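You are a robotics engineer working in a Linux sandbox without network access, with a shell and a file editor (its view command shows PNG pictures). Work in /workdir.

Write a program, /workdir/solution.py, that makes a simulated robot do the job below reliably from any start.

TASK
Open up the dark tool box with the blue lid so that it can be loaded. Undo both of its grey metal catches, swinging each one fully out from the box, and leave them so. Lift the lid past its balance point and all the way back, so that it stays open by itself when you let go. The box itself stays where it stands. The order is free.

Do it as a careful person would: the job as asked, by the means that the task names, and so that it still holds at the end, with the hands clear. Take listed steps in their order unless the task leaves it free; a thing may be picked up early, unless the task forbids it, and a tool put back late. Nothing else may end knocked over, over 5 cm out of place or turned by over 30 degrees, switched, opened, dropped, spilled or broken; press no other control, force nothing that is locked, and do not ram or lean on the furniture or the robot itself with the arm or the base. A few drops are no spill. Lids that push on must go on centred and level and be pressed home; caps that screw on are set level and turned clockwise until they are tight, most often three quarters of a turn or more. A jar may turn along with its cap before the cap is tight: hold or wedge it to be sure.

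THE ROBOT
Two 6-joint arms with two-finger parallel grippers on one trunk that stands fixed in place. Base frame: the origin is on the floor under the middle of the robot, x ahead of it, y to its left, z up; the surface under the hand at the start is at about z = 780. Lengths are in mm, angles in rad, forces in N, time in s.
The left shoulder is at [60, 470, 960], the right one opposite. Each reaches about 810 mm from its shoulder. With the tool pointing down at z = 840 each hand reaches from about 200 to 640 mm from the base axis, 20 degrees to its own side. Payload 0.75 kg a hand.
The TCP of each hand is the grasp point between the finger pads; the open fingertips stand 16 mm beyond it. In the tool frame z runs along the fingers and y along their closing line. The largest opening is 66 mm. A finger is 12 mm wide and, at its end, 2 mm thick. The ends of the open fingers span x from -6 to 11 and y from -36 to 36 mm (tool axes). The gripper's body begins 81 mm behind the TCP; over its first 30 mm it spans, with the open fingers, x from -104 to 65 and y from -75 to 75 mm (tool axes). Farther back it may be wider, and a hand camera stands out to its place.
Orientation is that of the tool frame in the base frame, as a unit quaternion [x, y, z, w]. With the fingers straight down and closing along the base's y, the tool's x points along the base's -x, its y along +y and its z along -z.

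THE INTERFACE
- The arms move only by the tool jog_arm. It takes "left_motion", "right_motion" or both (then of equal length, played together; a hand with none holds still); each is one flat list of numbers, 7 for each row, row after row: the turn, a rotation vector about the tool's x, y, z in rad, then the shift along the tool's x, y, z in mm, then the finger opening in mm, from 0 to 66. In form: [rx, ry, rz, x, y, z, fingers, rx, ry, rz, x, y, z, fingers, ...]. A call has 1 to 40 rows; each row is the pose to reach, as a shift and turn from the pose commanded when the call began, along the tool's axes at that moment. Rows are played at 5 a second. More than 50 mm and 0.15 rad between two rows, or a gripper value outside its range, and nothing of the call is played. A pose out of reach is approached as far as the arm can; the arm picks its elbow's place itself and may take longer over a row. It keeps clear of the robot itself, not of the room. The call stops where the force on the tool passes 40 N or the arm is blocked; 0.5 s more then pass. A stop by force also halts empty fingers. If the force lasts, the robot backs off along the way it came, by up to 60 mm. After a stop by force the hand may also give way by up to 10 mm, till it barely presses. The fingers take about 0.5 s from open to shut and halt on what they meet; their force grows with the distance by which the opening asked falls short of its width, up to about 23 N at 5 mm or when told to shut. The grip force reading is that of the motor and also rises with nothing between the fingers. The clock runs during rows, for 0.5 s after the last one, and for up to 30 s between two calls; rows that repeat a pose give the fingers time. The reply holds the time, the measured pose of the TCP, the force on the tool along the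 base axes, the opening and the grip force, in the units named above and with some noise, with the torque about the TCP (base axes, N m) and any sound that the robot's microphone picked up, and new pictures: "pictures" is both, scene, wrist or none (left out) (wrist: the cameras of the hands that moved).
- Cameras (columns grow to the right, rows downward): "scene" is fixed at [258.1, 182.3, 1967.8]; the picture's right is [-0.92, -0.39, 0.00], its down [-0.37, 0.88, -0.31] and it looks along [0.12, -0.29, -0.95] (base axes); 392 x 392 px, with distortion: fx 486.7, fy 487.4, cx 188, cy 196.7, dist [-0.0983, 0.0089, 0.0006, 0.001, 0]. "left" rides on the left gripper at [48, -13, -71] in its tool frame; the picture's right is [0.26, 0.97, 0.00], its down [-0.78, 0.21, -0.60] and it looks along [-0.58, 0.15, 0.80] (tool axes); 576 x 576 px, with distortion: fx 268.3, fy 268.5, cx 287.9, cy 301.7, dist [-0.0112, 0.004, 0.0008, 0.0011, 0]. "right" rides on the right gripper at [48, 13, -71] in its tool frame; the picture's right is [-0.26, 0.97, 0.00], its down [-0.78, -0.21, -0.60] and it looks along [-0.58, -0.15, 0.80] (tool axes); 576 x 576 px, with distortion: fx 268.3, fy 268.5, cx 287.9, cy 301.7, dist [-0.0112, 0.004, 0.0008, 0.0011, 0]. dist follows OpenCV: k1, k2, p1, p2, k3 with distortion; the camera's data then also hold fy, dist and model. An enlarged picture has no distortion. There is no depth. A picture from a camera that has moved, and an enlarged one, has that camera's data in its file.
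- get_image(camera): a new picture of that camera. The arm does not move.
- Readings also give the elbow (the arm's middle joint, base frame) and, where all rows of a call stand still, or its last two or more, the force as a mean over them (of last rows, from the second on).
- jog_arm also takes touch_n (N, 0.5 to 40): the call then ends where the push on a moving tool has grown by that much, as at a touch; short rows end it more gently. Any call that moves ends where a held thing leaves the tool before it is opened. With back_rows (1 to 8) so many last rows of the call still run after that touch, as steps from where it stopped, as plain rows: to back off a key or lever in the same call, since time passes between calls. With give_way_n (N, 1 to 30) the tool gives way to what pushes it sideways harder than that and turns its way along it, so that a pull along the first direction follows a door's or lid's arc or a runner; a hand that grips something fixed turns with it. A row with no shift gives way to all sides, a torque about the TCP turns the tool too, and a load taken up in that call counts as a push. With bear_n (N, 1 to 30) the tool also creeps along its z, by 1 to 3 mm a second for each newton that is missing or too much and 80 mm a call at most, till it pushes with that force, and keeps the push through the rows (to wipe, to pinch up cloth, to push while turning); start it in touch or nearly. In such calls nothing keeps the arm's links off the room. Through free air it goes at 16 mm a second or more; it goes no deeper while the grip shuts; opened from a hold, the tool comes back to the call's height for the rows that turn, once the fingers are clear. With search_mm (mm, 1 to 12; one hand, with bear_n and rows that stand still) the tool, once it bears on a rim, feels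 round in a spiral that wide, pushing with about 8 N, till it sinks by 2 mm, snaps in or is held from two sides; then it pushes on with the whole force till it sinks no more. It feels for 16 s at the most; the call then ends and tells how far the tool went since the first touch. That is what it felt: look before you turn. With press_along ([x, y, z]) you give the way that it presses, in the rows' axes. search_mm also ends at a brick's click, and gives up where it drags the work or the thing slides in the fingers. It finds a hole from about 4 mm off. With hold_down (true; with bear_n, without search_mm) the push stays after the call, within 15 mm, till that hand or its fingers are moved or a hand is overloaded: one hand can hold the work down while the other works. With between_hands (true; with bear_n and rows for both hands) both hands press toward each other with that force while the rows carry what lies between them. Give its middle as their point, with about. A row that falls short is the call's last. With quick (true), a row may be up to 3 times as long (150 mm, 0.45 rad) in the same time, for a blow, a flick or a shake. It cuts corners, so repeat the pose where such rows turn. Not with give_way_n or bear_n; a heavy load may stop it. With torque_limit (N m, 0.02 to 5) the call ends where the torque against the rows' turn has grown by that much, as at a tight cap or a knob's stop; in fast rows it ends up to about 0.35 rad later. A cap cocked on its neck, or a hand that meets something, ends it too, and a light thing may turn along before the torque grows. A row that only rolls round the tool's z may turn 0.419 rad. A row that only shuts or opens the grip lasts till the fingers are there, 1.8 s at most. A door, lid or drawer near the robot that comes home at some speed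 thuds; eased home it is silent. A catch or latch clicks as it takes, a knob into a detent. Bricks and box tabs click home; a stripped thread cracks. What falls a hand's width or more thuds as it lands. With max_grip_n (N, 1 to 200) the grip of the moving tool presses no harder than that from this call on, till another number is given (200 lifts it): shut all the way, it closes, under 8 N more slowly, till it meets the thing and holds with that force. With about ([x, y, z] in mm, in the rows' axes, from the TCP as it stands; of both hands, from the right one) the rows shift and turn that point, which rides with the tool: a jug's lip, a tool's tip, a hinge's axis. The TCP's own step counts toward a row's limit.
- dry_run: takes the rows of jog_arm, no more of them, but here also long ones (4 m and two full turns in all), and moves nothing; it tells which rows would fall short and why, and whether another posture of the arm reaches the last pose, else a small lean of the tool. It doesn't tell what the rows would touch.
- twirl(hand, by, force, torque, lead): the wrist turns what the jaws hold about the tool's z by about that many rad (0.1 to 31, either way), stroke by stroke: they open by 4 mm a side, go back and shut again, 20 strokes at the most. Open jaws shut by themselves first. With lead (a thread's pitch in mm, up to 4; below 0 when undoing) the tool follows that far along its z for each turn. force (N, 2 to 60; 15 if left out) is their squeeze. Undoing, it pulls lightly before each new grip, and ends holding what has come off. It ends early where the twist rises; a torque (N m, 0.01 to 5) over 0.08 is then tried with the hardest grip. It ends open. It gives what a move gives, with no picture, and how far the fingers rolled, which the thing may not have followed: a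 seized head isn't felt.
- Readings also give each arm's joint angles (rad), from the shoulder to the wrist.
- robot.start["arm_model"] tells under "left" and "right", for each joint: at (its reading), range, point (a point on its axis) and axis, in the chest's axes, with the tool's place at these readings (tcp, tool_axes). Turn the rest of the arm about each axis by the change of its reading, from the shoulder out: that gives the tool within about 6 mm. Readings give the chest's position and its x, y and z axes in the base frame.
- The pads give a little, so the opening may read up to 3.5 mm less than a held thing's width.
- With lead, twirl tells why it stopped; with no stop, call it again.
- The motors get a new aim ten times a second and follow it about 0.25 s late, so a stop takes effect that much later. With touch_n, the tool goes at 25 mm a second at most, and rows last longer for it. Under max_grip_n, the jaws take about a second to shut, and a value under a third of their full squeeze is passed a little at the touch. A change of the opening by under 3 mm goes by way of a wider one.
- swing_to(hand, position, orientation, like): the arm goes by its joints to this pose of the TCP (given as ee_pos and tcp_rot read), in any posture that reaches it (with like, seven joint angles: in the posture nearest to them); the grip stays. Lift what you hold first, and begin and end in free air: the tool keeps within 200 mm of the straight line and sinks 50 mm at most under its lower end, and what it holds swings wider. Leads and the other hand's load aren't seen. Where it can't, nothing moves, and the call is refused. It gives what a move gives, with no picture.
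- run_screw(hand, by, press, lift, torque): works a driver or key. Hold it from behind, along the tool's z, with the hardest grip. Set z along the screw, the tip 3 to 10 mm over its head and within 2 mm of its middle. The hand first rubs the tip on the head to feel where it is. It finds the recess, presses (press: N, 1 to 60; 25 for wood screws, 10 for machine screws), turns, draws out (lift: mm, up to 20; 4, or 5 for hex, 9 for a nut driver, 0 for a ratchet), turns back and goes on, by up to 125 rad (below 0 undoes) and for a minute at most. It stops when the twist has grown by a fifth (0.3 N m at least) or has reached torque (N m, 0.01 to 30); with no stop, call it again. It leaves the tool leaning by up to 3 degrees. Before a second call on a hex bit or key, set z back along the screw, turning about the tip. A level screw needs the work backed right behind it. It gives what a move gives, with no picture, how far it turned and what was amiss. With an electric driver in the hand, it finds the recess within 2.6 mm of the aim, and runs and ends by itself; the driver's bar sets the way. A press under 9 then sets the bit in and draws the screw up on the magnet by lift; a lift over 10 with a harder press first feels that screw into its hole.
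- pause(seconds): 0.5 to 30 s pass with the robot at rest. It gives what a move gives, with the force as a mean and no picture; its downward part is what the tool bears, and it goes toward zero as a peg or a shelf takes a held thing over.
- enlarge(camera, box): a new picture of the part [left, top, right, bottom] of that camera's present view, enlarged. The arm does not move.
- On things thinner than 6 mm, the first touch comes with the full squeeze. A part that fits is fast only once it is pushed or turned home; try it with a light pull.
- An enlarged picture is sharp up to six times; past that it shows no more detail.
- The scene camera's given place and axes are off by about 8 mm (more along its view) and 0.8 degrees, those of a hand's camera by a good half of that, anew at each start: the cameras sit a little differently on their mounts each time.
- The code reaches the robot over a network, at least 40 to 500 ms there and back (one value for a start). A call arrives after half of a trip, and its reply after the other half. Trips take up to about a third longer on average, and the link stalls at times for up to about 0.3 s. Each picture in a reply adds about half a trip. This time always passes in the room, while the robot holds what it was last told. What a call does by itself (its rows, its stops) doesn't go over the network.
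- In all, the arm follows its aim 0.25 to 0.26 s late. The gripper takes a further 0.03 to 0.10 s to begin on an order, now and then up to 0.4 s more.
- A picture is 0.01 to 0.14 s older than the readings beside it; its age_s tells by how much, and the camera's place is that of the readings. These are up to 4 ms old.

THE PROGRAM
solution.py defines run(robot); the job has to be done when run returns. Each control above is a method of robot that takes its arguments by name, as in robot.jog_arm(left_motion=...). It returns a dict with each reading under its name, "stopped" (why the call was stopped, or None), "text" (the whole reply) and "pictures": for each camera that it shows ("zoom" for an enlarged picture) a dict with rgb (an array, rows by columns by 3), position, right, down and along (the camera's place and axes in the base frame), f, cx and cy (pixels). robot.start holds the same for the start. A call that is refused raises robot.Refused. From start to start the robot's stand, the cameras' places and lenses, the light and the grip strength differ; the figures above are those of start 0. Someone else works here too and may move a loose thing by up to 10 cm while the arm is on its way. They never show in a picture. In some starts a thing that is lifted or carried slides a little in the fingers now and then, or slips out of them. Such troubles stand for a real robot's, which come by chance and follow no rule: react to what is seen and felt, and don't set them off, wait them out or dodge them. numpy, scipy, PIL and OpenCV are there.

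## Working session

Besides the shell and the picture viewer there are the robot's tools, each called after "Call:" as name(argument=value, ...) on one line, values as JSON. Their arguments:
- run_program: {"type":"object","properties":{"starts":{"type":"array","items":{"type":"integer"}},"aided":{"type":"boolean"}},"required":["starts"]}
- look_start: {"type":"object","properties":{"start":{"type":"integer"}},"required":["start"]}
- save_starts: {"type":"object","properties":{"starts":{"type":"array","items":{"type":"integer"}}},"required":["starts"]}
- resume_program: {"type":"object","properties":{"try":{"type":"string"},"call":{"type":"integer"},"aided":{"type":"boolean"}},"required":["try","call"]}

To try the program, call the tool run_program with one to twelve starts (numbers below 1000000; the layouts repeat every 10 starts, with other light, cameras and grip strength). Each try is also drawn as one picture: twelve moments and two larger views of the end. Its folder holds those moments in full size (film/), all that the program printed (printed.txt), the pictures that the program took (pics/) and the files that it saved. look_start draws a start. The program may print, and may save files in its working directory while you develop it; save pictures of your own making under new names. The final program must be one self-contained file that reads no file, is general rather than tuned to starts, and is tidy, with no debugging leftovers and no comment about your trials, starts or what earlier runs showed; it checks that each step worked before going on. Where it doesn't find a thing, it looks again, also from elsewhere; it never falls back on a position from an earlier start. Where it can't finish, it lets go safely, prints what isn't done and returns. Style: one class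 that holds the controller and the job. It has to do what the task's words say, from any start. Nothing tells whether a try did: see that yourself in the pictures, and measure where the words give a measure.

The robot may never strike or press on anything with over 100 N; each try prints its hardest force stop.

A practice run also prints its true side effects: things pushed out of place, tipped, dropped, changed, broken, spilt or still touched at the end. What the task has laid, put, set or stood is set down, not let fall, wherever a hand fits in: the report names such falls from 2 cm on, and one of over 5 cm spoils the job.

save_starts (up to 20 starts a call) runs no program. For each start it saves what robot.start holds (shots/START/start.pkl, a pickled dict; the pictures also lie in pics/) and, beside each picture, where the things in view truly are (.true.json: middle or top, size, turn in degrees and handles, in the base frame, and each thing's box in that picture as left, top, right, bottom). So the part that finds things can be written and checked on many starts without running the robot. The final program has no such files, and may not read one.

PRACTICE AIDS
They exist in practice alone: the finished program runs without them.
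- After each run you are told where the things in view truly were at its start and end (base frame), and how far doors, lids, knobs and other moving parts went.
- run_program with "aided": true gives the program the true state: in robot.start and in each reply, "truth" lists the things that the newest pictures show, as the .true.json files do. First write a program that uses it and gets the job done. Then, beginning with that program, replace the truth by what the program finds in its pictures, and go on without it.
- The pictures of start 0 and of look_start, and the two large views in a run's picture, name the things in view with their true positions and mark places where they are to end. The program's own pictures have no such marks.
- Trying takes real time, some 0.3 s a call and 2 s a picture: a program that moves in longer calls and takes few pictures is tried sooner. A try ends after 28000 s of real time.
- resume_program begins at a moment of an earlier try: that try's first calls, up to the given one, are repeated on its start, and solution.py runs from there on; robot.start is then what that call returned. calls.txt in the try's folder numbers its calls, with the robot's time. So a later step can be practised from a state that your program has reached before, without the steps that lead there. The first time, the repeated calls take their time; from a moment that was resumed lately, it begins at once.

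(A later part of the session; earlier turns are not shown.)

View /workdir/m_scene.png

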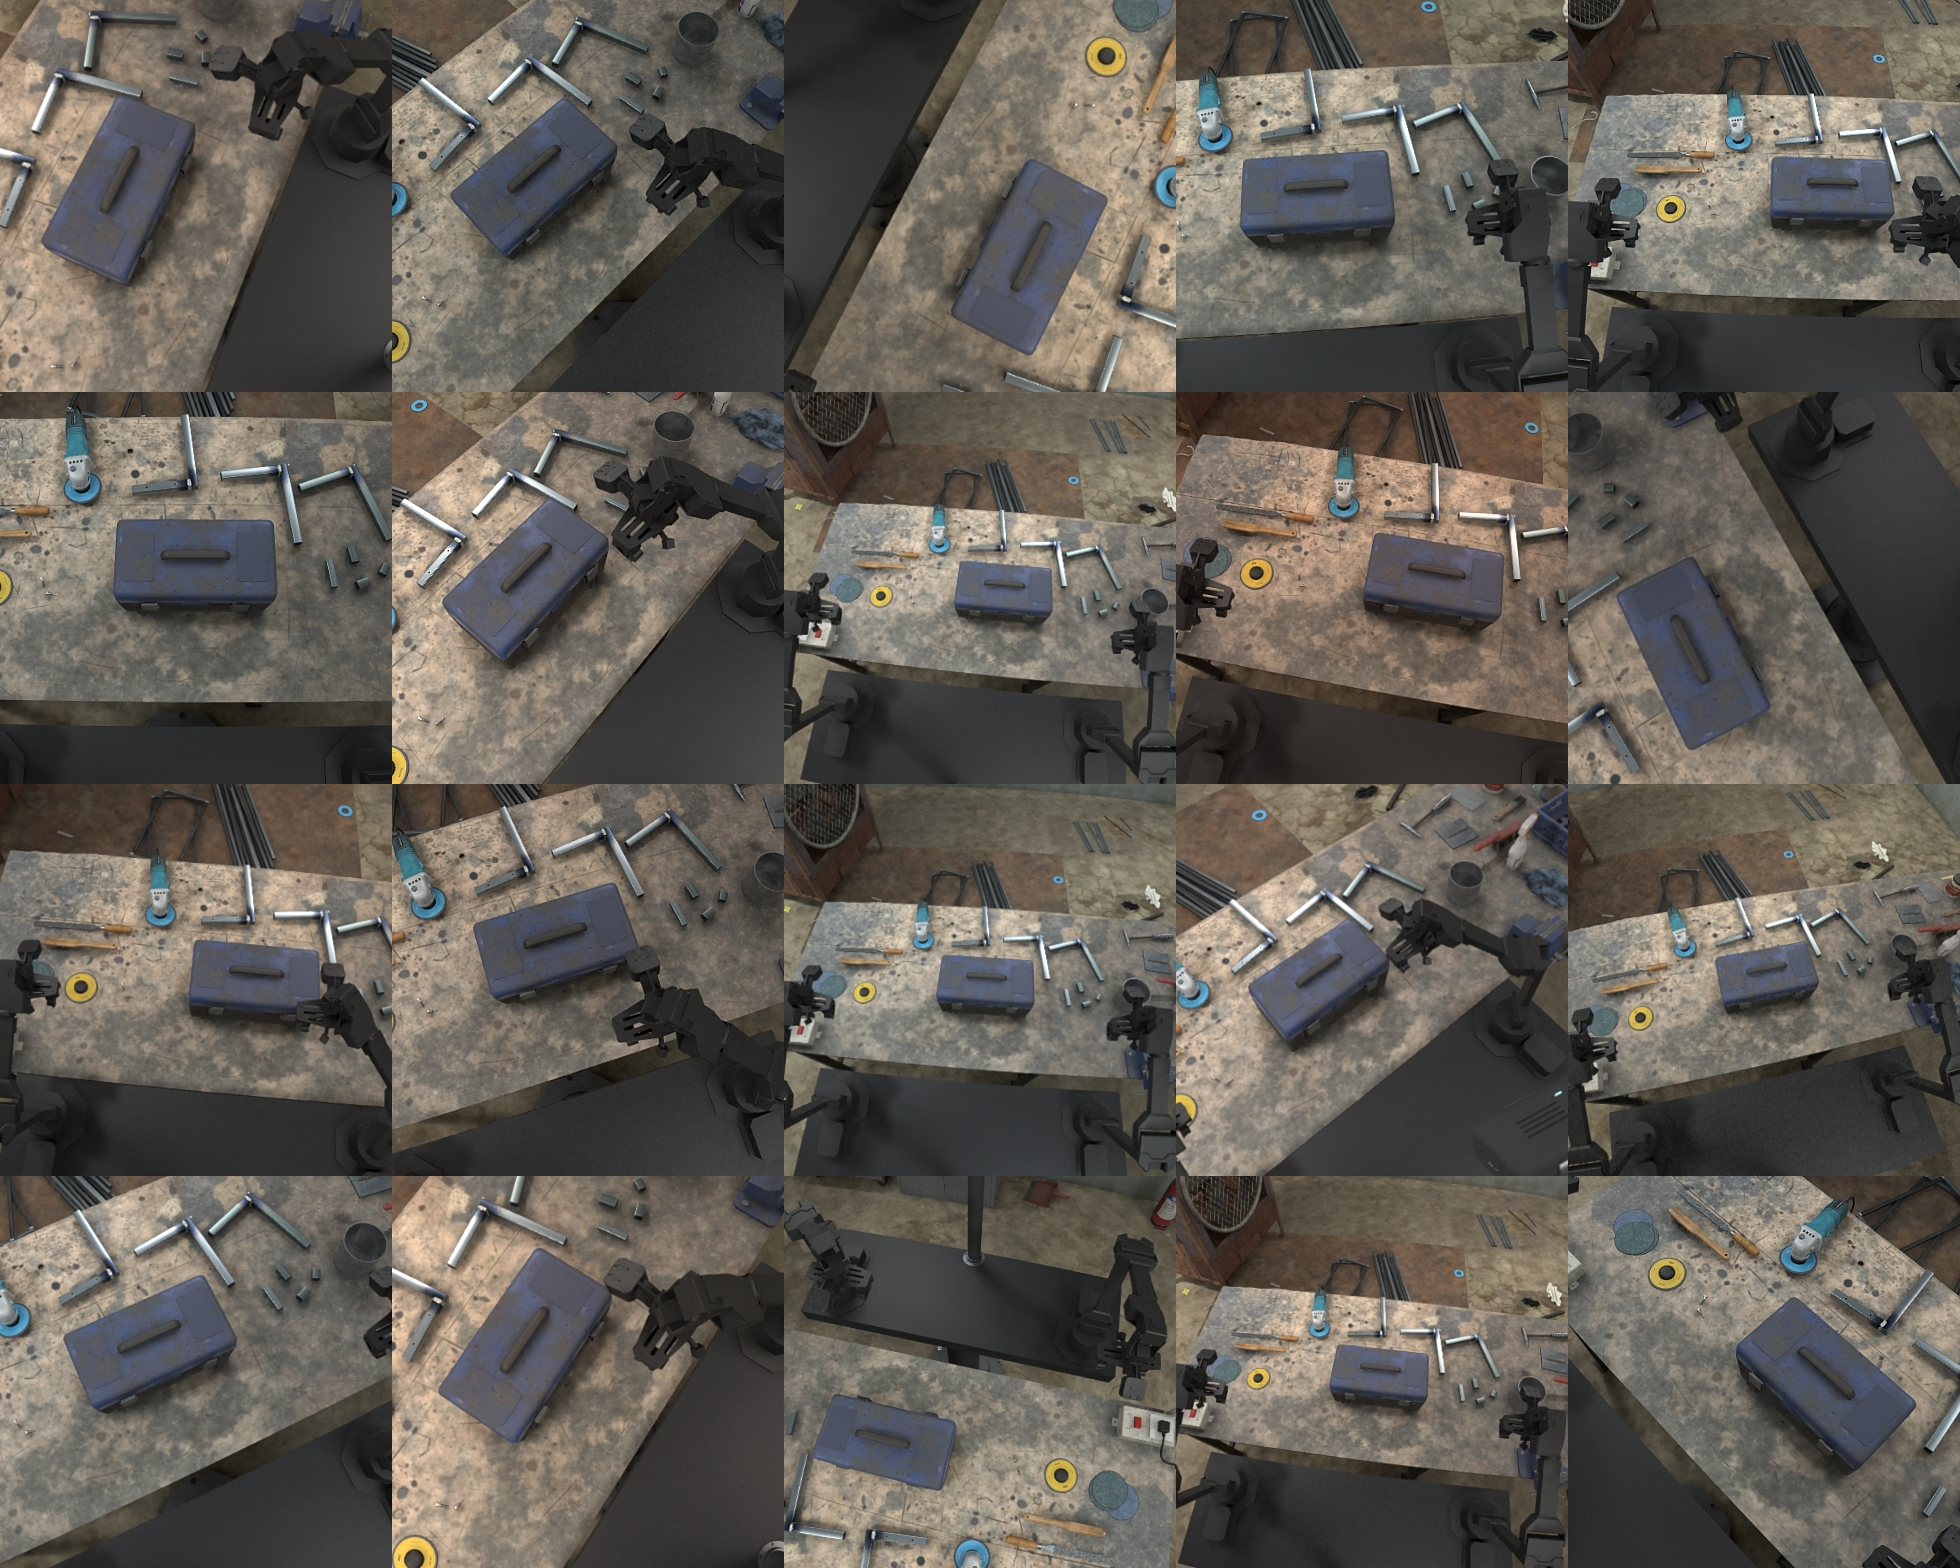

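View /workdir/m_right.png

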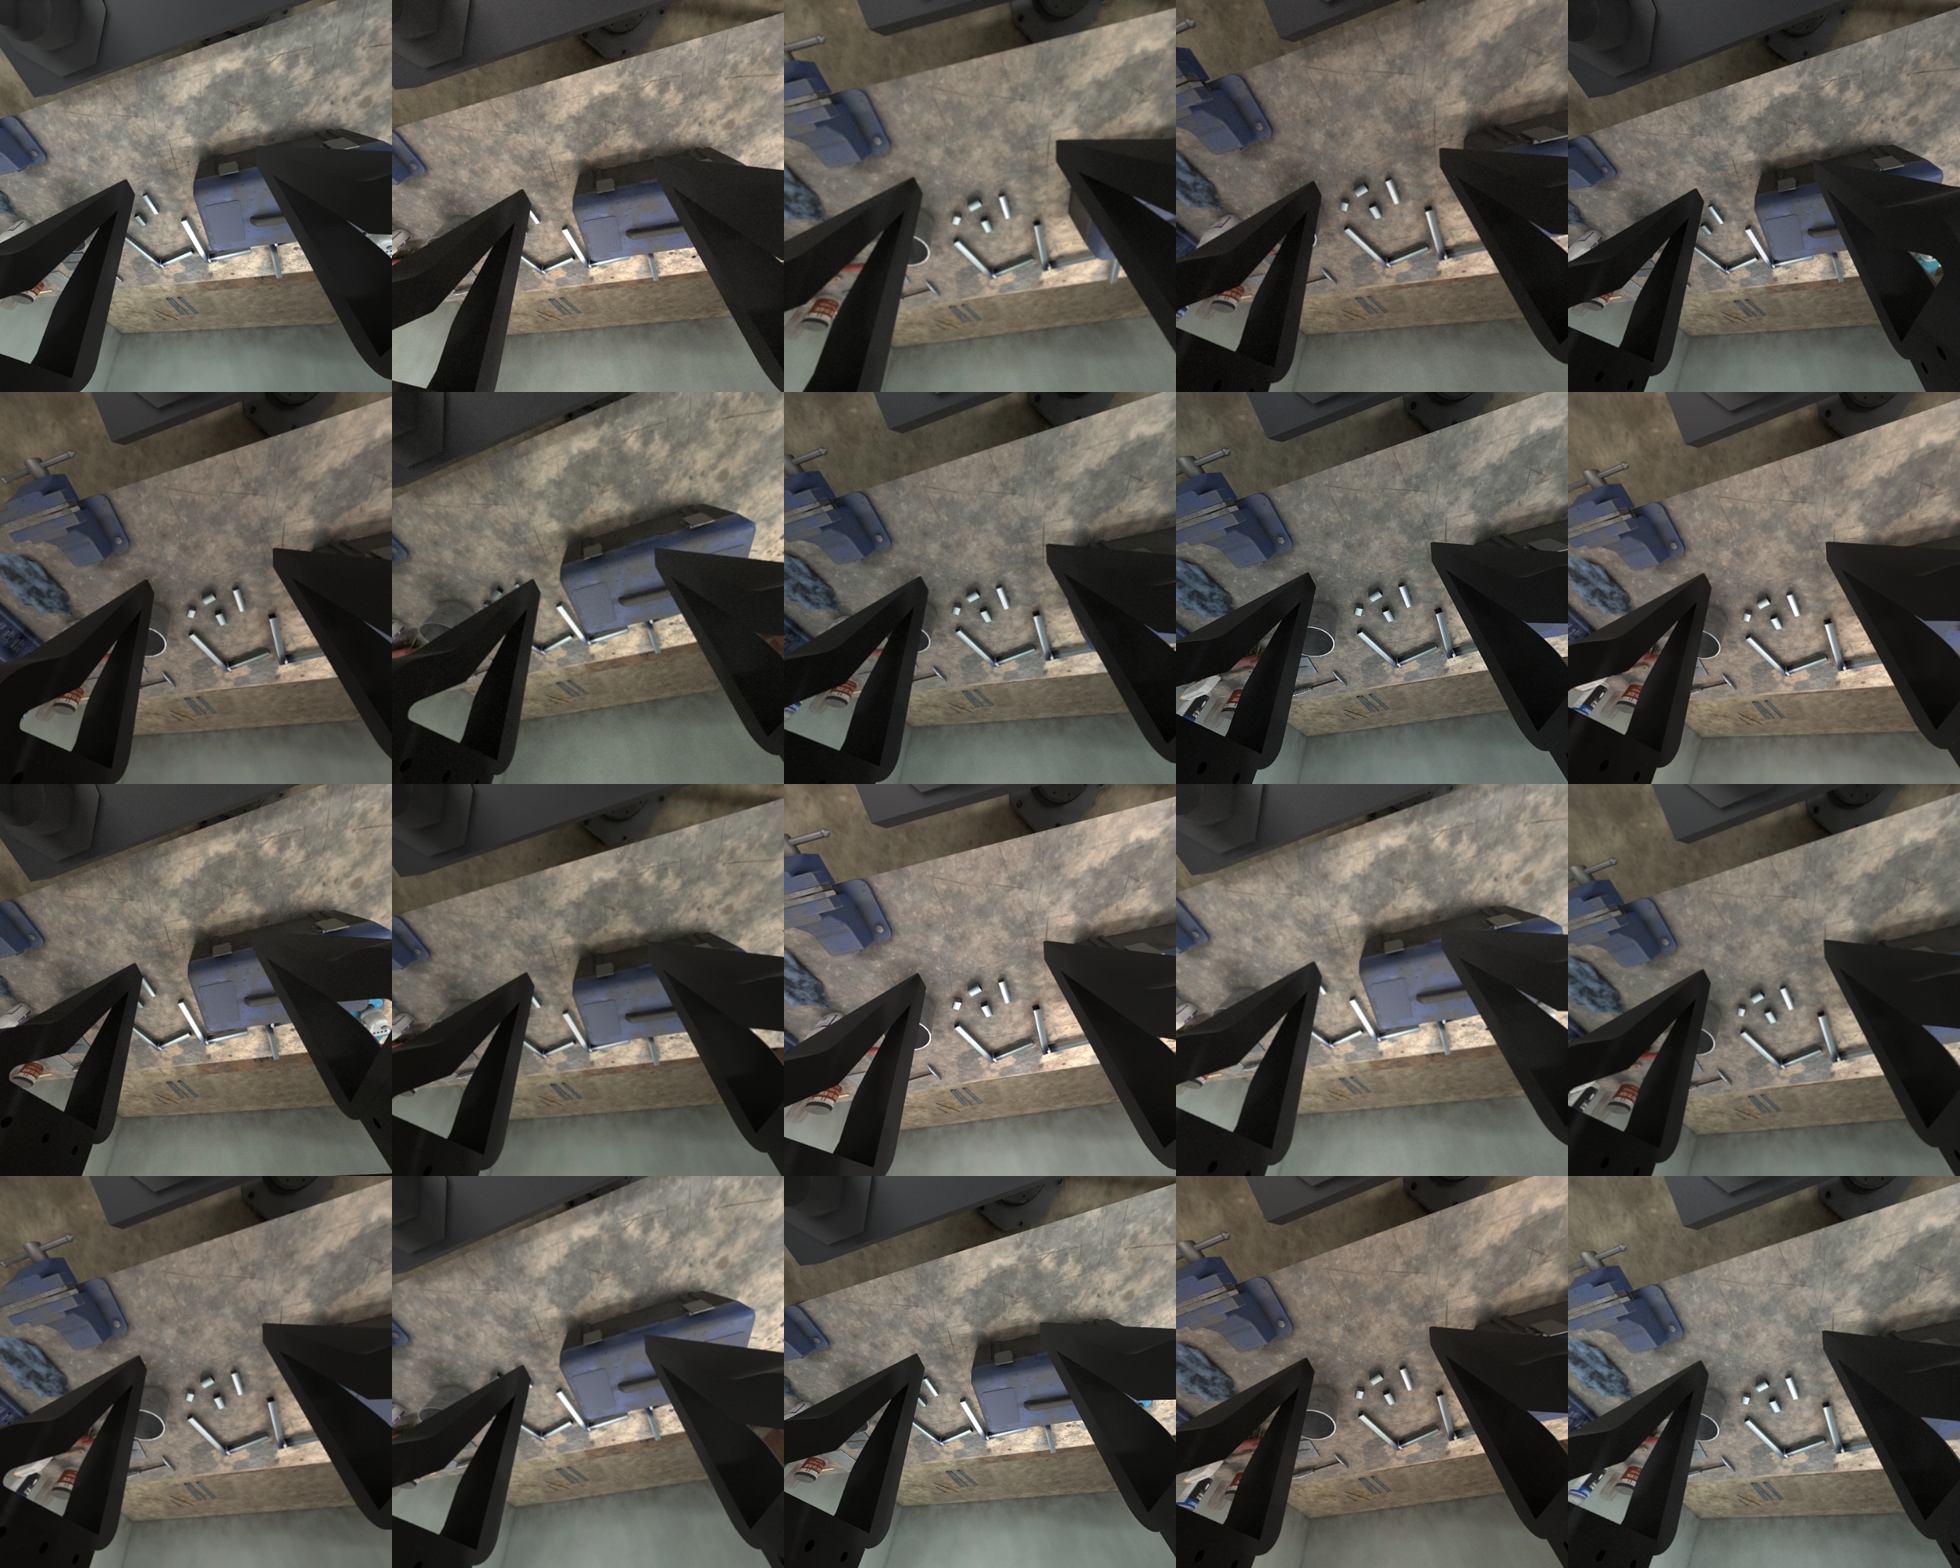

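```bash
mkdir -p /workdir/dev; cd /workdir/dev; cat > base.py <<'EOF'
import numpy as np, pickle, cv2
from scipy.spatial.transform import Rotation as Rot
np.set_printoptions(precision=2, suppress=True, linewidth=200)

def ori(pitch, yaw=0.0, roll=0.0):
    """pitch: degrees below the horizontal of tool z; yaw about base z; roll about the tool z"""
    R0 = np.array([[-1,0,0],[0,1,0],[0,0,-1.0]])
    return Rot.from_euler('z', yaw, degrees=True).as_matrix() @ Rot.from_euler('y', pitch-90, degrees=True).as_matrix() @ R0 @ Rot.from_euler('z', roll, degrees=True).as_matrix()

class Dev:
    def __init__(s, robot):
        s.r = robot; s.last = robot.start; s.log = []; s.grip = {'left': 66., 'right': 66.}
    def pose(s, h):
        return np.array(s.last[h+'_ee_pos']), Rot.from_quat(s.last[h+'_tcp_rot']).as_matrix()
    def keep(s, rep, tag=''):
        s.last = rep; s.log.append((tag, rep)); return rep
    def show(s, h, tag=''):
        p, R = s.pose(h); L = s.last
        print(tag, 't', L['time_s'], h, p, 'z', R[:,2], 'F', L[h+'_ft_force'], 'w', L[h+'_grip_width'], 'gf', L[h+'_grip_force'], 'q', L[h+'_joint angles'], 'stop', L['stopped'])
    def path(s, h, poses, grip=None, step=30., turn=0.1, tag='', **kw):
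        p0, R0 = s.pose(h)
        if grip is not None: s.grip[h] = grip
        rows = []; pa, Ra = p0, R0
        for p, R in poses:
            p = np.array(p, float)
            rv = Rot.from_matrix(Ra.T @ R).as_rotvec()
            n = int(max(1, np.ceil(np.linalg.norm(p-pa)/step), np.ceil(np.linalg.norm(rv)/turn)))
            for i in range(1, n+1):
                pi = pa + (p-pa)*i/n; Ri = Ra @ Rot.from_rotvec(rv*i/n).as_matrix()
                rows.append([*Rot.from_matrix(R0.T@Ri).as_rotvec(), *(R0.T@(pi-p0)), s.grip[h]])
            pa, Ra = p, R
        rep = s.r.jog_arm(**{h+'_motion': [float(v) for r in rows for v in r]}, **kw)
        s.keep(rep, tag); s.show(h, tag)
        return rep
    def go(s, h, p, R, **kw):
        return s.path(h, [(p, R)], **kw)
    def pic(s, cam, tag=''):
        rep = s.r.get_image(camera=cam); s.log.append((tag, rep)); return rep
    def zoom(s, cam, box, tag=''):
        rep = s.r.enlarge(camera=cam, box=box); s.log.append((tag, rep)); return rep
    def save(s):
        pickle.dump([('start', s.r.start)] + s.log, open('log.pkl', 'wb'))
EOF
cat > e1.py <<'EOF'
def run(robot):
    d = Dev(robot)
    try:
        print(robot.start.keys())
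        rep = d.go('right', [300,-212,1000], ori(45), pictures='wrist'); print(rep['text']); print(rep.keys())
        rep = d.go('right', [340,-212,930], ori(45), pictures='wrist')
        rep = d.go('right', [370,-212,910], ori(45), pictures='wrist')
        rep = d.go('right', [340,-212,930], ori(60))
        rep = d.go('right', [340,-290,930], ori(60, 50), pictures='wrist')
        rep = d.go('right', [375,-250,910], ori(60, 50), pictures='wrist')
        rep = d.go('right', [360,-360,930], ori(60, 60))
        rep = d.go('right', [440,-380,930], ori(55, 90), pictures='wrist')
        rep = d.go('right', [520,-380,950], ori(55, 90), pictures='both')
        rep = d.zoom('scene', [100,120,220,280]); print(rep['text']); print({k:v for k,v in rep['pictures']['zoom'].items() if k!='rgb'}, rep['pictures']['zoom']['rgb'].shape)
    finally:
        d.save()
EOF
cat base.py e1.py > ../solution.py
```

```text
(no output)
```

Call:
run_program(starts=[0], aided=true)

```text
start 0: the program ran to its end; ended at 16 s after 10 calls; force stops 0; side effects: none; picture: runs/002_start0/film.png
truly, at the start (base frame, mm): left tool box catch middle [416.0, 12.0, 901.0], turned to 0.0 degrees (shut 0.0, open 90.0); right tool box catch middle [416.0, -212.0, 901.0], turned to 0.0 degrees (shut 0.0, open 90.0); tool box lid middle [528.0, -100.0, 947.0], turned to -0.0 degrees (shut 0.0, open 105.0); socket switch middle [274.0, 695.0, 834.0], turned to 10.0 degrees (shut -10.0, open 10.0); fine grinding disc middle [498.0, 470.0, 789.0], turned 120.0 degrees; grinder plug middle [275.0, 780.0, 842.0], turned 90.0 degrees; small bolt middle [481.0, 299.0, 784.0], turned 170.0 degrees
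truly, at the end (base frame, mm): left tool box catch middle [416.0, 12.0, 901.0], turned to 0.0 degrees (shut 0.0, open 90.0); right tool box catch middle [416.0, -212.0, 901.0], turned to 0.0 degrees (shut 0.0, open 90.0); tool box lid middle [528.0, -100.0, 947.0], turned to -0.0 degrees (shut 0.0, open 105.0); spigot tube middle [540.0, -485.0, 790.0], turned -173.0 degrees; tube offcut middle [550.0, -635.0, 792.0], turned 150.0 degrees; tool box middle [530.0, -100.0, 841.0], turned -90.0 degrees; steel bracket middle [743.0, -291.0, 793.0], turned 97.0 degrees; steel bracket middle [731.0, -539.0, 793.0], turned 110.0 degrees; socket switch middle [274.0, 695.0, 834.0], turned to 10.0 degrees (shut -10.0, open 10.0); offcut tin middle [550.0, -770.0, 835.0], turned 90.0 degrees; fine grinding disc middle [498.0, 470.0, 789.0], turned 120.0 degrees; grinder plug middle [275.0, 780.0, 842.0], turned 90.0 degrees; small bolt middle [481.0, 299.0, 784.0], turned 170.0 degrees
truly, parts that move: left tool box catch turns from 0 (shut) to 90 (open) degrees: 0 at the start, 0 to 0 on the way, 0 at the end; right tool box catch turns from 0 (shut) to 90 (open) degrees: 0 at the start, 0 to 0 on the way, 0 at the end; tool box lid turns from 0 (shut) to 105 (open) degrees: -0 at the start, -0 to -0 on the way, -0 at the end; socket switch turns from -10 (shut) to 10 (open) degrees: 10 at the start, 10 to 10 on the way, 10 at the end
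ngles: [-0.002, -0.337, 0.0, 1.587, 0.003, 1.899, -0.002]
left_elbow: [17.0, 470.0, 1262.9]
right_ee_pos: [299.8, -213.8, 1005.1]
right_tcp_rot: [0.006, 0.924, 0.005, 0.382]
right_ft_force: [0.8, 0.6, 5.4]
right_wrist_torque: [-0.15, 0.1, -0.22]
right_grip_width: 65.9
right_grip_force: 0.1
right_joint angles: [1.201, -0.201, 0.0, 2.18, -0.874, 1.025, 1.639]
right_elbow: [59.1, -471.1, 1266.0]
right joints allow a turn about the tool's z of: [1.396, -4.712]
chest position: [0.0, 0.0, 960.0]
chest axes: [[1.0, 0.0, 0.0], [0.0, 1.0, 0.0], [0.0, 0.0, 1.0]]
dict_keys(['stopped', 'text', 'time_s', 'left_ee_pos', 'left_tcp_rot', 'left_ft_force', 'left_wrist_torque', 'left_grip_width', 'left_grip_force', 'left_joint angles', 'left_elbow', 'right_ee_pos', 'right_tcp_rot', 'right_ft_force', 'right_wrist_torque', 'right_grip_width', 'right_grip_force', 'right_joint angles', 'right_elbow', "right joints allow a turn about the tool's z of", 'chest position', 'chest axes', 'truth', 'pictures'])
 t 3.7 right [ 339.5 -209.5  932. ] z [ 0.71  0.   -0.7 ] F [-0.8, 1.8, 5.3] w 65.9 gf 0.0 q [1.086, 0.0, 0.0, 2.246, -1.077, 0.792, 1.834] stop None
 t 5.0 right [ 366.6 -215.9  905.6] z [ 0.7  -0.01 -0.71] F [-7.4, -7.4, 2.7] w 65.9 gf 0.1 q [0.997, 0.093, 0.0, 2.232, -1.157, 0.71, 1.874] stop None
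 t 6.4 right [ 342.1 -211.4  918.9] z [ 0.49 -0.01 -0.87] F [0.1, 0.3, -8.8] w 65.9 gf 0.0 q [0.955, 0.031, 0.0, 2.121, -0.609, 0.785, 1.339] stop None
 t 8.9 right [ 343.2 -286.1  933.8] z [ 0.33  0.39 -0.86] F [9.9, 6.8, -2.5] w 65.9 gf 0.1 q [0.449, -0.234, 0.0, 2.368, 0.421, 0.55, -0.733] stop None
 t 10.1 right [ 370.1 -253.7  914.9] z [ 0.32  0.4  -0.86] F [-8.8, -6.3, 0.4] w 65.9 gf 0.1 q [0.51, -0.07, 0.0, 2.271, 0.424, 0.471, -0.695] stop None
 t 11.8 right [ 364.4 -356.   925.4] z [ 0.24  0.43 -0.87] F [11.8, 1.8, -2.4] w 65.9 gf 0.1 q [0.106, -0.169, 0.0, 2.328, 0.623, 0.768, -1.351] stop None
 t 13.7 right [ 436.6 -380.2  936. ] z [ 0.01  0.57 -0.82] F [-11.5, 1.6, -0.9] w 65.9 gf 0.0 q [-0.066, 0.178, 0.0, 1.897, 0.667, 1.187, -1.925] stop None
 t 15.1 right [ 519.5 -382.3  949.6] z [ 0.    0.58 -0.82] F [-15.6, -0.3, -1.6] w 65.9 gf 0.1 q [-0.059, 0.417, 0.0, 1.484, 0.632, 1.333, -1.817] stop None
2.44 times; it has an f, cx and cy of its own
{'position': array([ 258.1,  182.3, 1967.8]), 'right': array([-0.92, -0.39,  0.  ]), 'down': array([-0.37,  0.88, -0.31]), 'along': array([ 0.12, -0.29, -0.95]), 'f': 1186.3, 'cx': 264.8, 'cy': 187.9, 'age_s': 0.041} (392, 392, 3)
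```

```bash
cd /workdir; ls -R runs/ | head -60; cat runs/002_start0/calls.txt | cut -c1-200; head -30 runs/002_start0/printed.txt
```

```text
runs/:
002_start0

runs/002_start0:
calls.txt
film
film.png
log.pkl
pics
printed.txt
solution.py

runs/002_start0/film:
00_0s.png
01_0s.png
02_6s.png
03_6s.png
04_6s.png
05_12s.png
06_12s.png
07_15s.png
08_15s.png
09_15s.png
10_16s.png
11_16s.png

runs/002_start0/pics:
000_left.json
000_left.png
000_right.json
000_right.png
000_scene.json
000_scene.png
001_right.json
001_right.png
002_right.json
002_right.png
003_right.json
003_right.png
006_right.json
006_right.png
007_right.json
007_right.png
010_right.json
010_right.png
011_right.json
011_right.png
011_scene.json
011_scene.png
012_zoom.json
012_zoom.png
1 2.3 s jog_arm
2 3.7 s jog_arm
3 5.0 s jog_arm
4 6.4 s jog_arm
5 8.9 s jog_arm
6 10.1 s jog_arm
7 11.8 s jog_arm
8 13.7 s jog_arm
9 15.1 s jog_arm
10 15.5 s enlarge
dict_keys(['stopped', 'text', 'time_s', 'left_ee_pos', 'left_tcp_rot', 'left_ft_force', 'left_wrist_torque', 'left_grip_width', 'left_grip_force', 'left_joint angles', 'left_elbow', 'right_ee_pos', 'right_tcp_rot', 'right_ft_force', 'right_wrist_torque', 'right_grip_width', 'right_grip_force', 'right_joint angles', 'right_elbow', 'chest position', 'chest axes', 'truth', 'pictures', 'arm_model'])
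 t 2.3 right [ 299.8 -213.8 1005.1] z [ 0.71  0.   -0.71] F [0.8, 0.6, 5.4] w 65.9 gf 0.1 q [1.201, -0.201, 0.0, 2.18, -0.874, 1.025, 1.639] stop None
time_s: 2.3
left_ee_pos: [300.4, 470.0, 1157.8]
left_tcp_rot: [0.0, 1.0, -0.002, -0.003]
left_ft_force: [0.9, -1.0, 2.0]
left_wrist_torque: [0.05, 0.0, 0.06]
left_grip_width: 65.9
left_grip_force: 0.2
left_joint angles: [-0.002, -0.337, 0.0, 1.587, 0.003, 1.899, -0.002]
left_elbow: [17.0, 470.0, 1262.9]
right_ee_pos: [299.8, -213.8, 1005.1]
right_tcp_rot: [0.006, 0.924, 0.005, 0.382]
right_ft_force: [0.8, 0.6, 5.4]
right_wrist_torque: [-0.15, 0.1, -0.22]
right_grip_width: 65.9
right_grip_force: 0.1
right_joint angles: [1.201, -0.201, 0.0, 2.18, -0.874, 1.025, 1.639]
right_elbow: [59.1, -471.1, 1266.0]
right joints allow a turn about the tool's z of: [1.396, -4.712]
chest position: [0.0, 0.0, 960.0]
chest axes: [[1.0, 0.0, 0.0], [0.0, 1.0, 0.0], [0.0, 0.0, 1.0]]
dict_keys(['stopped', 'text', 'time_s', 'left_ee_pos', 'left_tcp_rot', 'left_ft_force', 'left_wrist_torque', 'left_grip_width', 'left_grip_force', 'left_joint angles', 'left_elbow', 'right_ee_pos', 'right_tcp_rot', 'right_ft_force', 'right_wrist_torque', 'right_grip_width', 'right_grip_force', 'right_joint angles', 'right_elbow', "right joints allow a turn about the tool's z of", 'chest position', 'chest axes', 'truth', 'pictures'])
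 t 3.7 right [ 339.5 -209.5  932. ] z [ 0.71  0.   -0.7 ] F [-0.8, 1.8, 5.3] w 65.9 gf 0.0 q [1.086, 0.0, 0.0, 2.246, -1.077, 0.792, 1.834] stop None
 t 5.0 right [ 366.6 -215.9  905.6] z [ 0.7  -0.01 -0.71] F [-7.4, -7.4, 2.7] w 65.9 gf 0.1 q [0.997, 0.093, 0.0, 2.232, -1.157, 0.71, 1.874] stop None
 t 6.4 right [ 342.1 -211.4  918.9] z [ 0.49 -0.01 -0.87] F [0.1, 0.3, -8.8] w 65.9 gf 0.0 q [0.955, 0.031, 0.0, 2.121, -0.609, 0.785, 1.339] stop None
 t 8.9 right [ 343.2 -286.1  933.8] z [ 0.33  0.39 -0.86] F [9.9, 6.8, -2.5] w 65.9 gf 0.1 q [0.449, -0.234, 0.0, 2.368, 0.421, 0.55, -0.733] stop None
 t 10.1 right [ 370.1 -253.7  914.9] z [ 0.32  0.4  -0.86] F [-8.8, -6.3, 0.4] w 65.9 gf 0.1 q [0.51, -0.07, 0.0, 2.271, 0.424, 0.471, -0.695] stop None
 t 11.8 right [ 364.4 -356.   925.4] z [ 0.24  0.43 -0.87] F [11.8, 1.8, -2.4] w 65.9 gf 0.1 q [0.106, -0.169, 0.0, 2.328, 0.623, 0.768, -1.351] stop None
 t 13.7 right [ 436.6 -380.2  936. ] z [ 0.01  0.57 -0.82] F [-11.5, 1.6, -0.9] w 65.9 gf 0.0 q [-0.066, 0.178, 0.0, 1.897, 0.667, 1.187, -1.925] stop None
```

View /workdir/runs/002_start0/film.png

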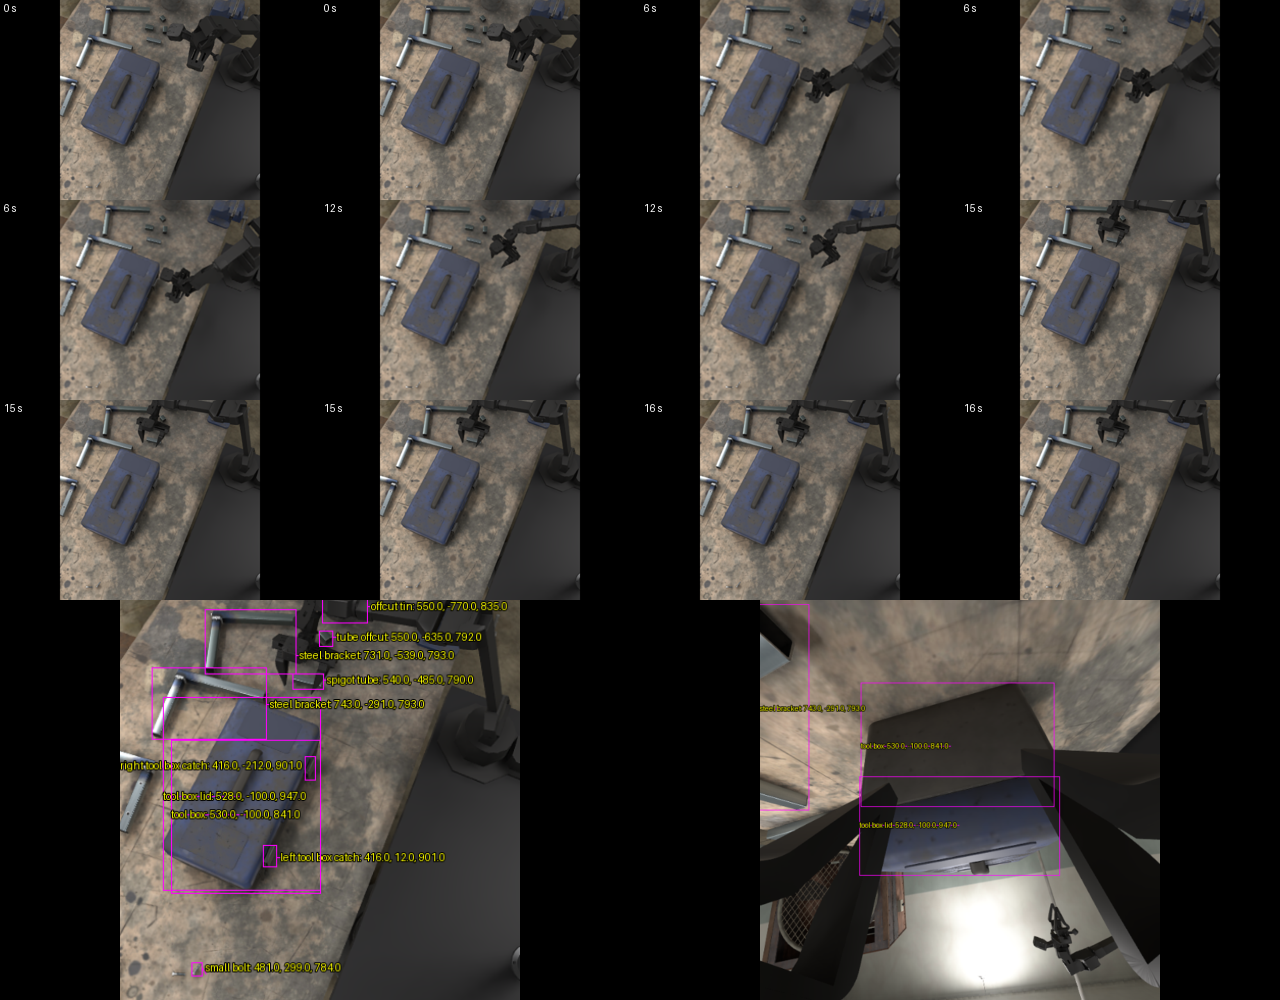

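```bash
cd /workdir; cat > dev/mont.py <<'EOF'
import sys
from PIL import Image
# mont.py out cols size rot files...
out, cols, sz, rot = sys.argv[1], int(sys.argv[2]), int(sys.argv[3]), int(sys.argv[4])
fs = sys.argv[5:]
rows = (len(fs)+cols-1)//cols
W = Image.new('RGB', (cols*sz, rows*sz))
for i, f in enumerate(fs):
    im = Image.open(f).convert('RGB').resize((sz, sz), Image.LANCZOS).rotate(rot)
    im = im.point(lambda v: int(255*(v/255)**0.7))
    W.paste(im, ((i%cols)*sz, (i//cols)*sz))
W.save(out)
EOF
python3 dev/mont.py m.png 3 640 180 runs/002_start0/pics/0{01,02,03,06,07,10}_right.png; python3 -c "
import pickle
L=pickle.load(open('runs/002_start0/log.pkl','rb'))
print(L[-2][1]['truth'])"
```

```text
[{'name': 'left tool box catch', 'centre': [416.0, 12.0, 901.0], 'handles': [[414.0, 12.0, 926.0]], 'moves': 'turns', 'axis': [0.0, -1.0, 0.0], 'pivot': [419.0, 12.0, 882.0], 'now': 0.0, 'shut_open': [0.0, 90.0]}, {'name': 'right tool box catch', 'centre': [416.0, -212.0, 901.0], 'handles': [[414.0, -212.0, 926.0]], 'moves': 'turns', 'axis': [0.0, -1.0, 0.0], 'pivot': [419.0, -212.0, 882.0], 'now': 0.0, 'shut_open': [0.0, 90.0]}, {'name': 'tool box lid', 'centre': [528.0, -100.0, 947.0], 'handles': [[423.0, -100.0, 910.0]], 'moves': 'turns', 'axis': [0.0, 1.0, 0.0], 'pivot': [636.0, -100.0, 904.0], 'now': -0.0, 'shut_open': [0.0, 105.0]}, {'name': 'spigot tube', 'centre': [540.0, -485.0, 790.0], 'size': [81.0, 20.0, 20.0], 'yaw': -173.0, 'tilt': 0, 'foot_top_z': [780.0, 800.0]}, {'name': 'tube offcut', 'centre': [550.0, -635.0, 792.0], 'size': [28.0, 25.0, 25.0], 'yaw': 150.0, 'tilt': 0, 'foot_top_z': [780.0, 805.0]}, {'name': 'tool box', 'centre': [530.0, -100.0, 841.0], 'size': [400.0, 208.0, 123.0], 'yaw': -90.0, 'tilt': 0, 'foot_top_z': [780.0, 903.0]}, {'name':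 'steel bracket', 'centre': [743.0, -291.0, 793.0], 'size': [200.0, 252.0, 29.0], 'yaw': 97.0, 'tilt': 1, 'foot_top_z': [777.0, 809.0]}, {'name': 'steel bracket', 'centre': [731.0, -539.0, 793.0], 'size': [192.0, 252.0, 29.0], 'yaw': 110.0, 'tilt': 1, 'foot_top_z': [777.0, 809.0]}, {'name': 'socket switch', 'centre': [274.0, 695.0, 834.0], 'moves': 'turns', 'axis': [0.0, -1.0, 0.0], 'pivot': [275.0, 695.0, 831.0], 'now': 10.0, 'shut_open': [-10.0, 10.0]}, {'name': 'offcut tin', 'centre': [550.0, -770.0, 835.0], 'size': [124.0, 124.0, 110.0], 'yaw': 90.0, 'tilt': 0, 'foot_top_z': [780.0, 890.0]}, {'name': 'fine grinding disc', 'centre': [498.0, 470.0, 789.0], 'size': [115.0, 115.0, 18.0], 'yaw': 120.0, 'tilt': 180, 'foot_top_z': [780.0, 798.0]}, {'name': 'grinder plug', 'centre': [275.0, 780.0, 842.0], 'size': [36.0, 40.0, 43.0], 'yaw': 90.0, 'tilt': 0, 'foot_top_z': [820.0, 863.0]}, {'name': 'small bolt', 'centre': [481.0, 299.0, 784.0], 'size': [11.0, 10.0, 29.0], 'yaw': 170.0, 'tilt': 85, 'foot_top_z': [778.0, 790.0]}]
```

View /workdir/m.png

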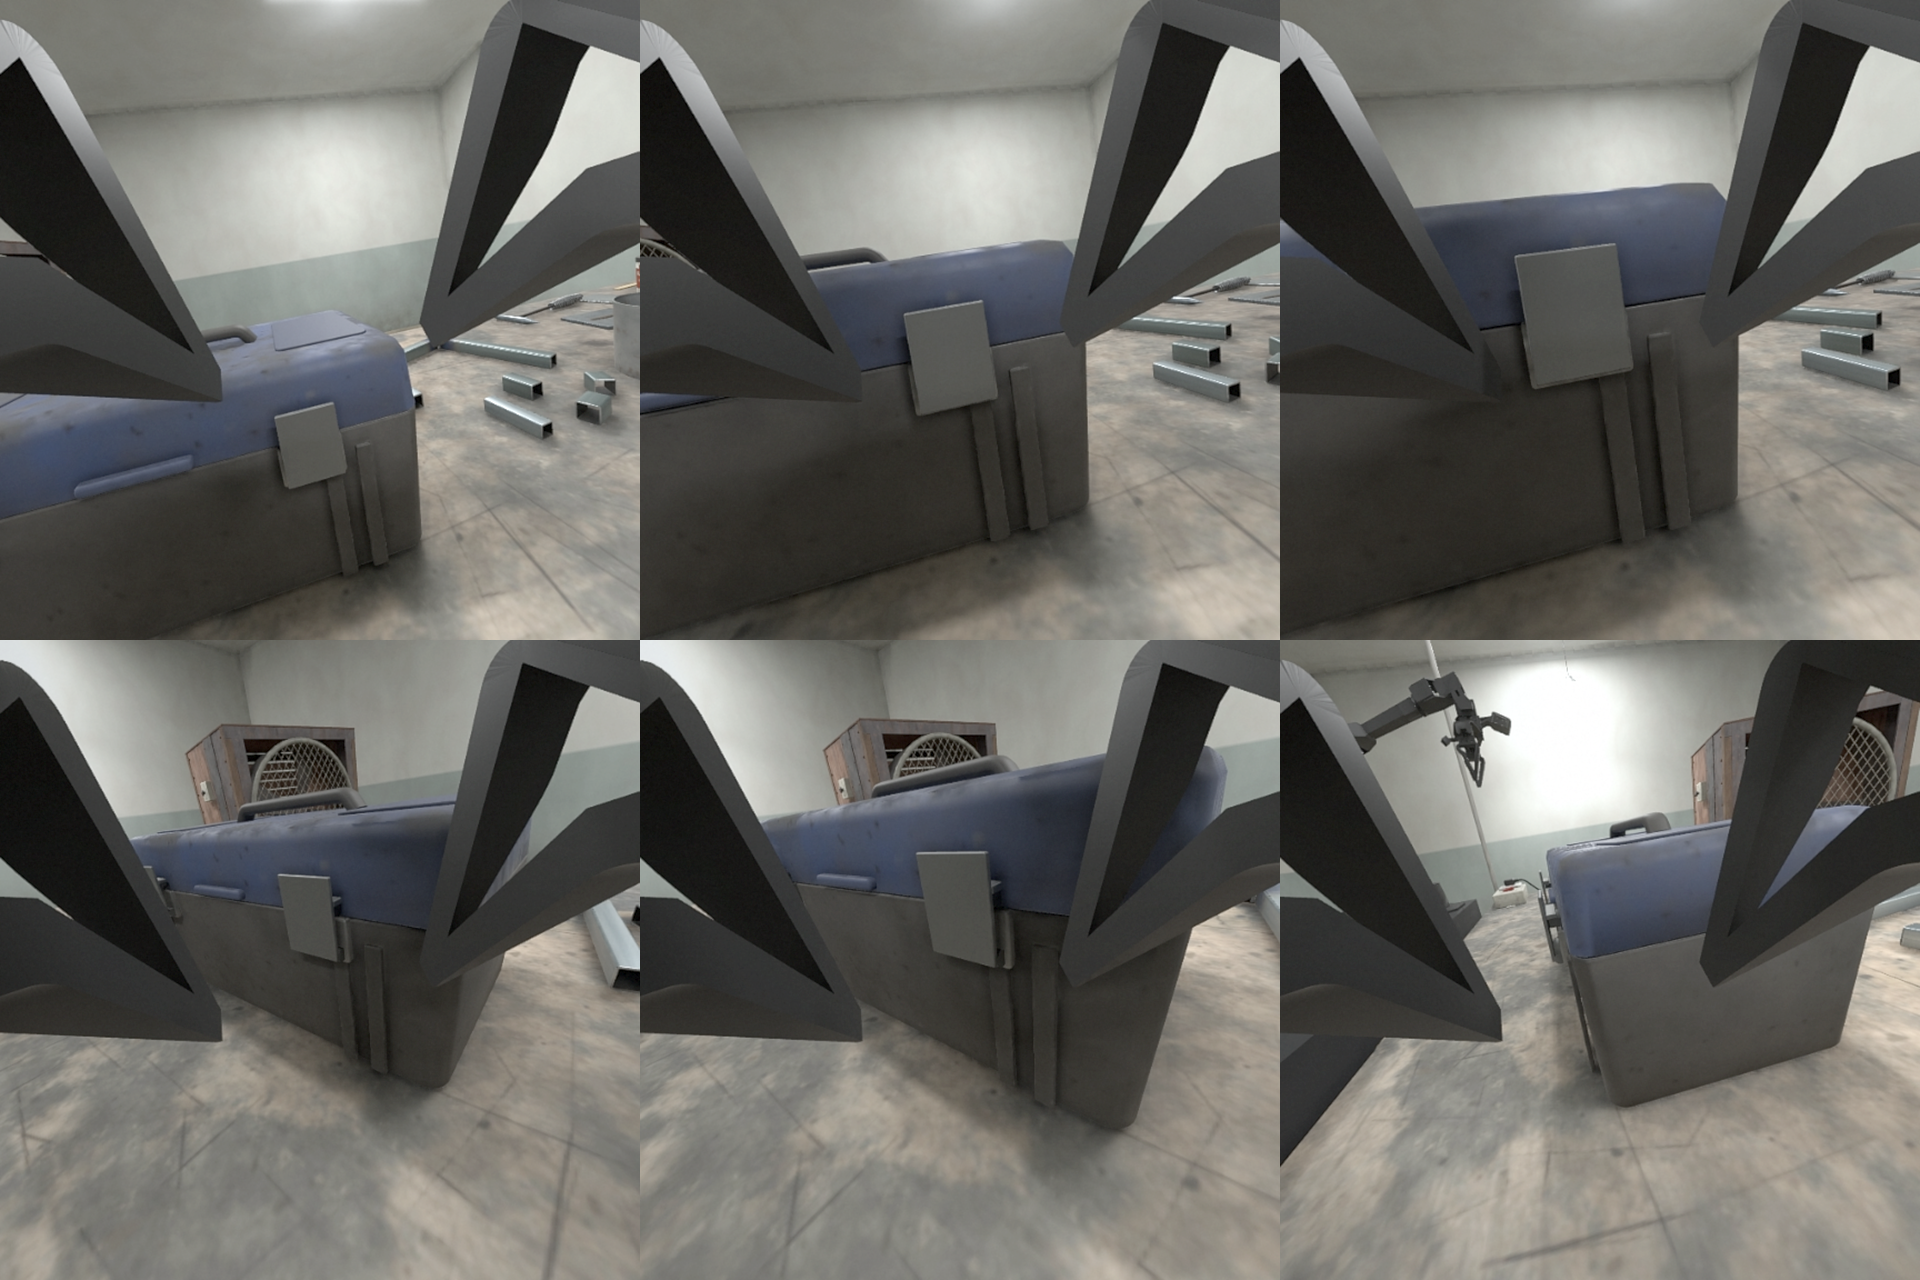

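```bash
cd /workdir; cat > dev/e2.py <<'EOF'
def run(robot):
    d = Dev(robot)
    try:
        d.go('right', [300,-212,1000], ori(45))
        d.go('right', [340,-100,930], ori(45), pictures='wrist')
        d.go('right', [270,-100,960], ori(55), pictures='wrist')
        d.go('right', [360,-212,915], ori(45), pictures='wrist')
        d.zoom('right', [150,180,400,430])
        d.go('right', [345,-300,920], ori(50, 60))
        d.go('right', [385,-290,905], ori(45, 90), pictures='wrist')
        d.zoom('right', [200,150,440,390])
        d.go('right', [380,-230,905], ori(45, 90), pictures='wrist')
        d.zoom('right', [150,130,450,430])
        d.go('right', [360,-230,1000], ori(75, 30), pictures='wrist')
        d.go('right', [420,-212,1010], ori(110, 0), pictures='wrist')
        d.go('right', [450,-200,1120], ori(100, 0), pictures='wrist')
        d.go('right', [350,-130,1120], ori(85, 0), pictures='wrist')
        d.go('right', [520,-350,1080], ori(85, 90), pictures='wrist')
    finally:
        d.save()
EOF
cat dev/base.py dev/e2.py > solution.py
```

```text
(no output)
```

Call:
run_program(starts=[0], aided=true)

```text
start 0: the program ran to its end; ended at 29 s after 15 calls; force stops 1, the hardest at 40 N; side effects: none; picture: runs/003_start0/film.png
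truly, at the start (base frame, mm): left tool box catch middle [416.0, 12.0, 901.0], turned to 0.0 degrees (shut 0.0, open 90.0); right tool box catch middle [416.0, -212.0, 901.0], turned to 0.0 degrees (shut 0.0, open 90.0); tool box lid middle [528.0, -100.0, 947.0], turned to -0.0 degrees (shut 0.0, open 105.0); socket switch middle [274.0, 695.0, 834.0], turned to 10.0 degrees (shut -10.0, open 10.0); fine grinding disc middle [498.0, 470.0, 789.0], turned 120.0 degrees; grinder plug middle [275.0, 780.0, 842.0], turned 90.0 degrees; small bolt middle [481.0, 299.0, 784.0], turned 170.0 degrees
truly, at the end (base frame, mm): left tool box catch middle [426.0, 31.0, 901.0], turned to 0.0 degrees (shut 0.0, open 90.0); right tool box catch middle [426.0, -193.0, 901.0], turned to 0.0 degrees (shut 0.0, open 90.0); tool box lid middle [538.0, -81.0, 947.0], turned to -0.0 degrees (shut 0.0, open 105.0); spigot tube middle [540.0, -485.0, 790.0], turned -173.0 degrees; tube offcut middle [595.0, -550.0, 792.0], turned -170.0 degrees; tube offcut middle [510.0, -570.0, 792.0], turned 110.0 degrees; tool box middle [540.0, -81.0, 841.0], turned -90.0 degrees; socket switch middle [274.0, 695.0, 834.0], turned to 10.0 degrees (shut -10.0, open 10.0); steel bracket middle [743.0, -291.0, 793.0], turned 97.0 degrees; fine grinding disc middle [498.0, 470.0, 789.0], turned 120.0 degrees; grinder plug middle [275.0, 780.0, 842.0], turned 90.0 degrees; small bolt middle [481.0, 299.0, 784.0], turned 170.0 degrees
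truly, parts that move: left tool box catch turns from 0 (shut) to 90 (open) degrees: 0 at the start, 0 to 0 on the way, 0 at the end; right tool box catch turns from 0 (shut) to 90 (open) degrees: 0 at the start, 0 to 0 on the way, 0 at the end; tool box lid turns from 0 (shut) to 105 (open) degrees: -0 at the start, -0 to -0 on the way, -0 at the end; socket switch turns from -10 (shut) to 10 (open) degrees: 10 at the start, 10 to 10 on the way, 10 at the end
 t 2.3 right [ 299.8 -213.8 1005.1] z [ 0.71  0.   -0.71] F [0.8, 0.6, 5.4] w 65.9 gf 0.1 q [1.201, -0.201, 0.0, 2.18, -0.874, 1.025, 1.639] stop None
 t 4.1 right [ 338.9 -102.3  924.2] z [ 0.71 -0.01 -0.71] F [-4.0, -10.9, 2.7] w 65.9 gf 0.1 q [1.213, 0.293, 0.0, 1.855, -0.96, 0.944, 1.778] stop None
 t 5.6 right [270.8 -99.1 946.8] z [ 0.58 -0.02 -0.82] F [0.4, -0.1, -8.7] w 65.9 gf 0.1 q [1.321, 0.199, 0.0, 1.827, -0.691, 1.08, 1.632] stop None
 t 7.4 right [ 358.7 -207.2  917.4] z [ 0.7   0.01 -0.71] F [5.4, 11.2, -2.9] w 65.9 gf 0.0 q [1.023, 0.061, 0.0, 2.22, -1.105, 0.723, 1.854] stop None
 t 11.1 right [ 342.9 -300.1  925.4] z [ 0.32  0.57 -0.75] F [-7.1, -0.5, -2.1] w 65.9 gf 0.0 q [0.251, -0.22, 0.0, 2.475, 1.005, 0.59, -1.574] stop None
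 t 13.1 right [ 385.5 -290.5  907.5] z [ 0.    0.7  -0.71] F [-14.9, -2.5, 3.0] w 65.1 gf 0.1 q [0.119, 0.145, 0.0, 2.15, 0.974, 1.005, -2.07] stop None
 t 14.8 right [ 380.8 -235.4  903.5] z [-0.    0.7  -0.71] F [-12.7, -9.6, 5.3] w 65.1 gf 0.1 q [0.284, 0.175, 0.0, 2.124, 1.038, 0.902, -1.991] stop None
 t 18.4 right [ 359.9 -227.3 1000.1] z [ 0.23  0.13 -0.96] F [-8.8, -8.3, -3.9] w 65.9 gf 0.1 q [0.703, -0.058, 0.0, 1.864, -0.051, 1.073, 0.194] stop None
 t 21.1 right [ 419.3 -209.5 1008.8] z [-0.34 -0.   -0.94] F [-17.6, -9.8, -6.5] w 65.9 gf 0.0 q [0.55, 0.518, 0.0, 1.035, 0.183, 1.881, 0.571] stop None
 t 23.1 right [ 448.7 -199.2 1087.9] z [-0.2   0.02 -0.98] F [14.7, 9.3, 9.4] w 65.9 gf 0.1 q [0.557, 0.661, 0.0, 0.483, 0.147, 2.152, 0.637] stop stopped in row 4 (right hand): the force on the tool passed its limit at 40 N (the readings are from after the stop); the commanded pose is now the measured one
 t 24.9 right [ 351.2 -127.8 1112.4] z [ 0.08 -0.01 -1.  ] F [14.2, 17.2, 12.4] w 65.9 gf 0.0 q [0.897, 0.333, 0.0, 0.942, -0.073, 1.826, 0.874] stop None
 t 28.9 right [ 514.8 -352.5 1091.6] z [ 0.01  0.11 -0.99] F [-19.4, -3.8, -11.0] w 65.9 gf 0.0 q [0.209, 0.403, 0.0, 0.908, 0.105, 1.794, -1.333] stop None
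```

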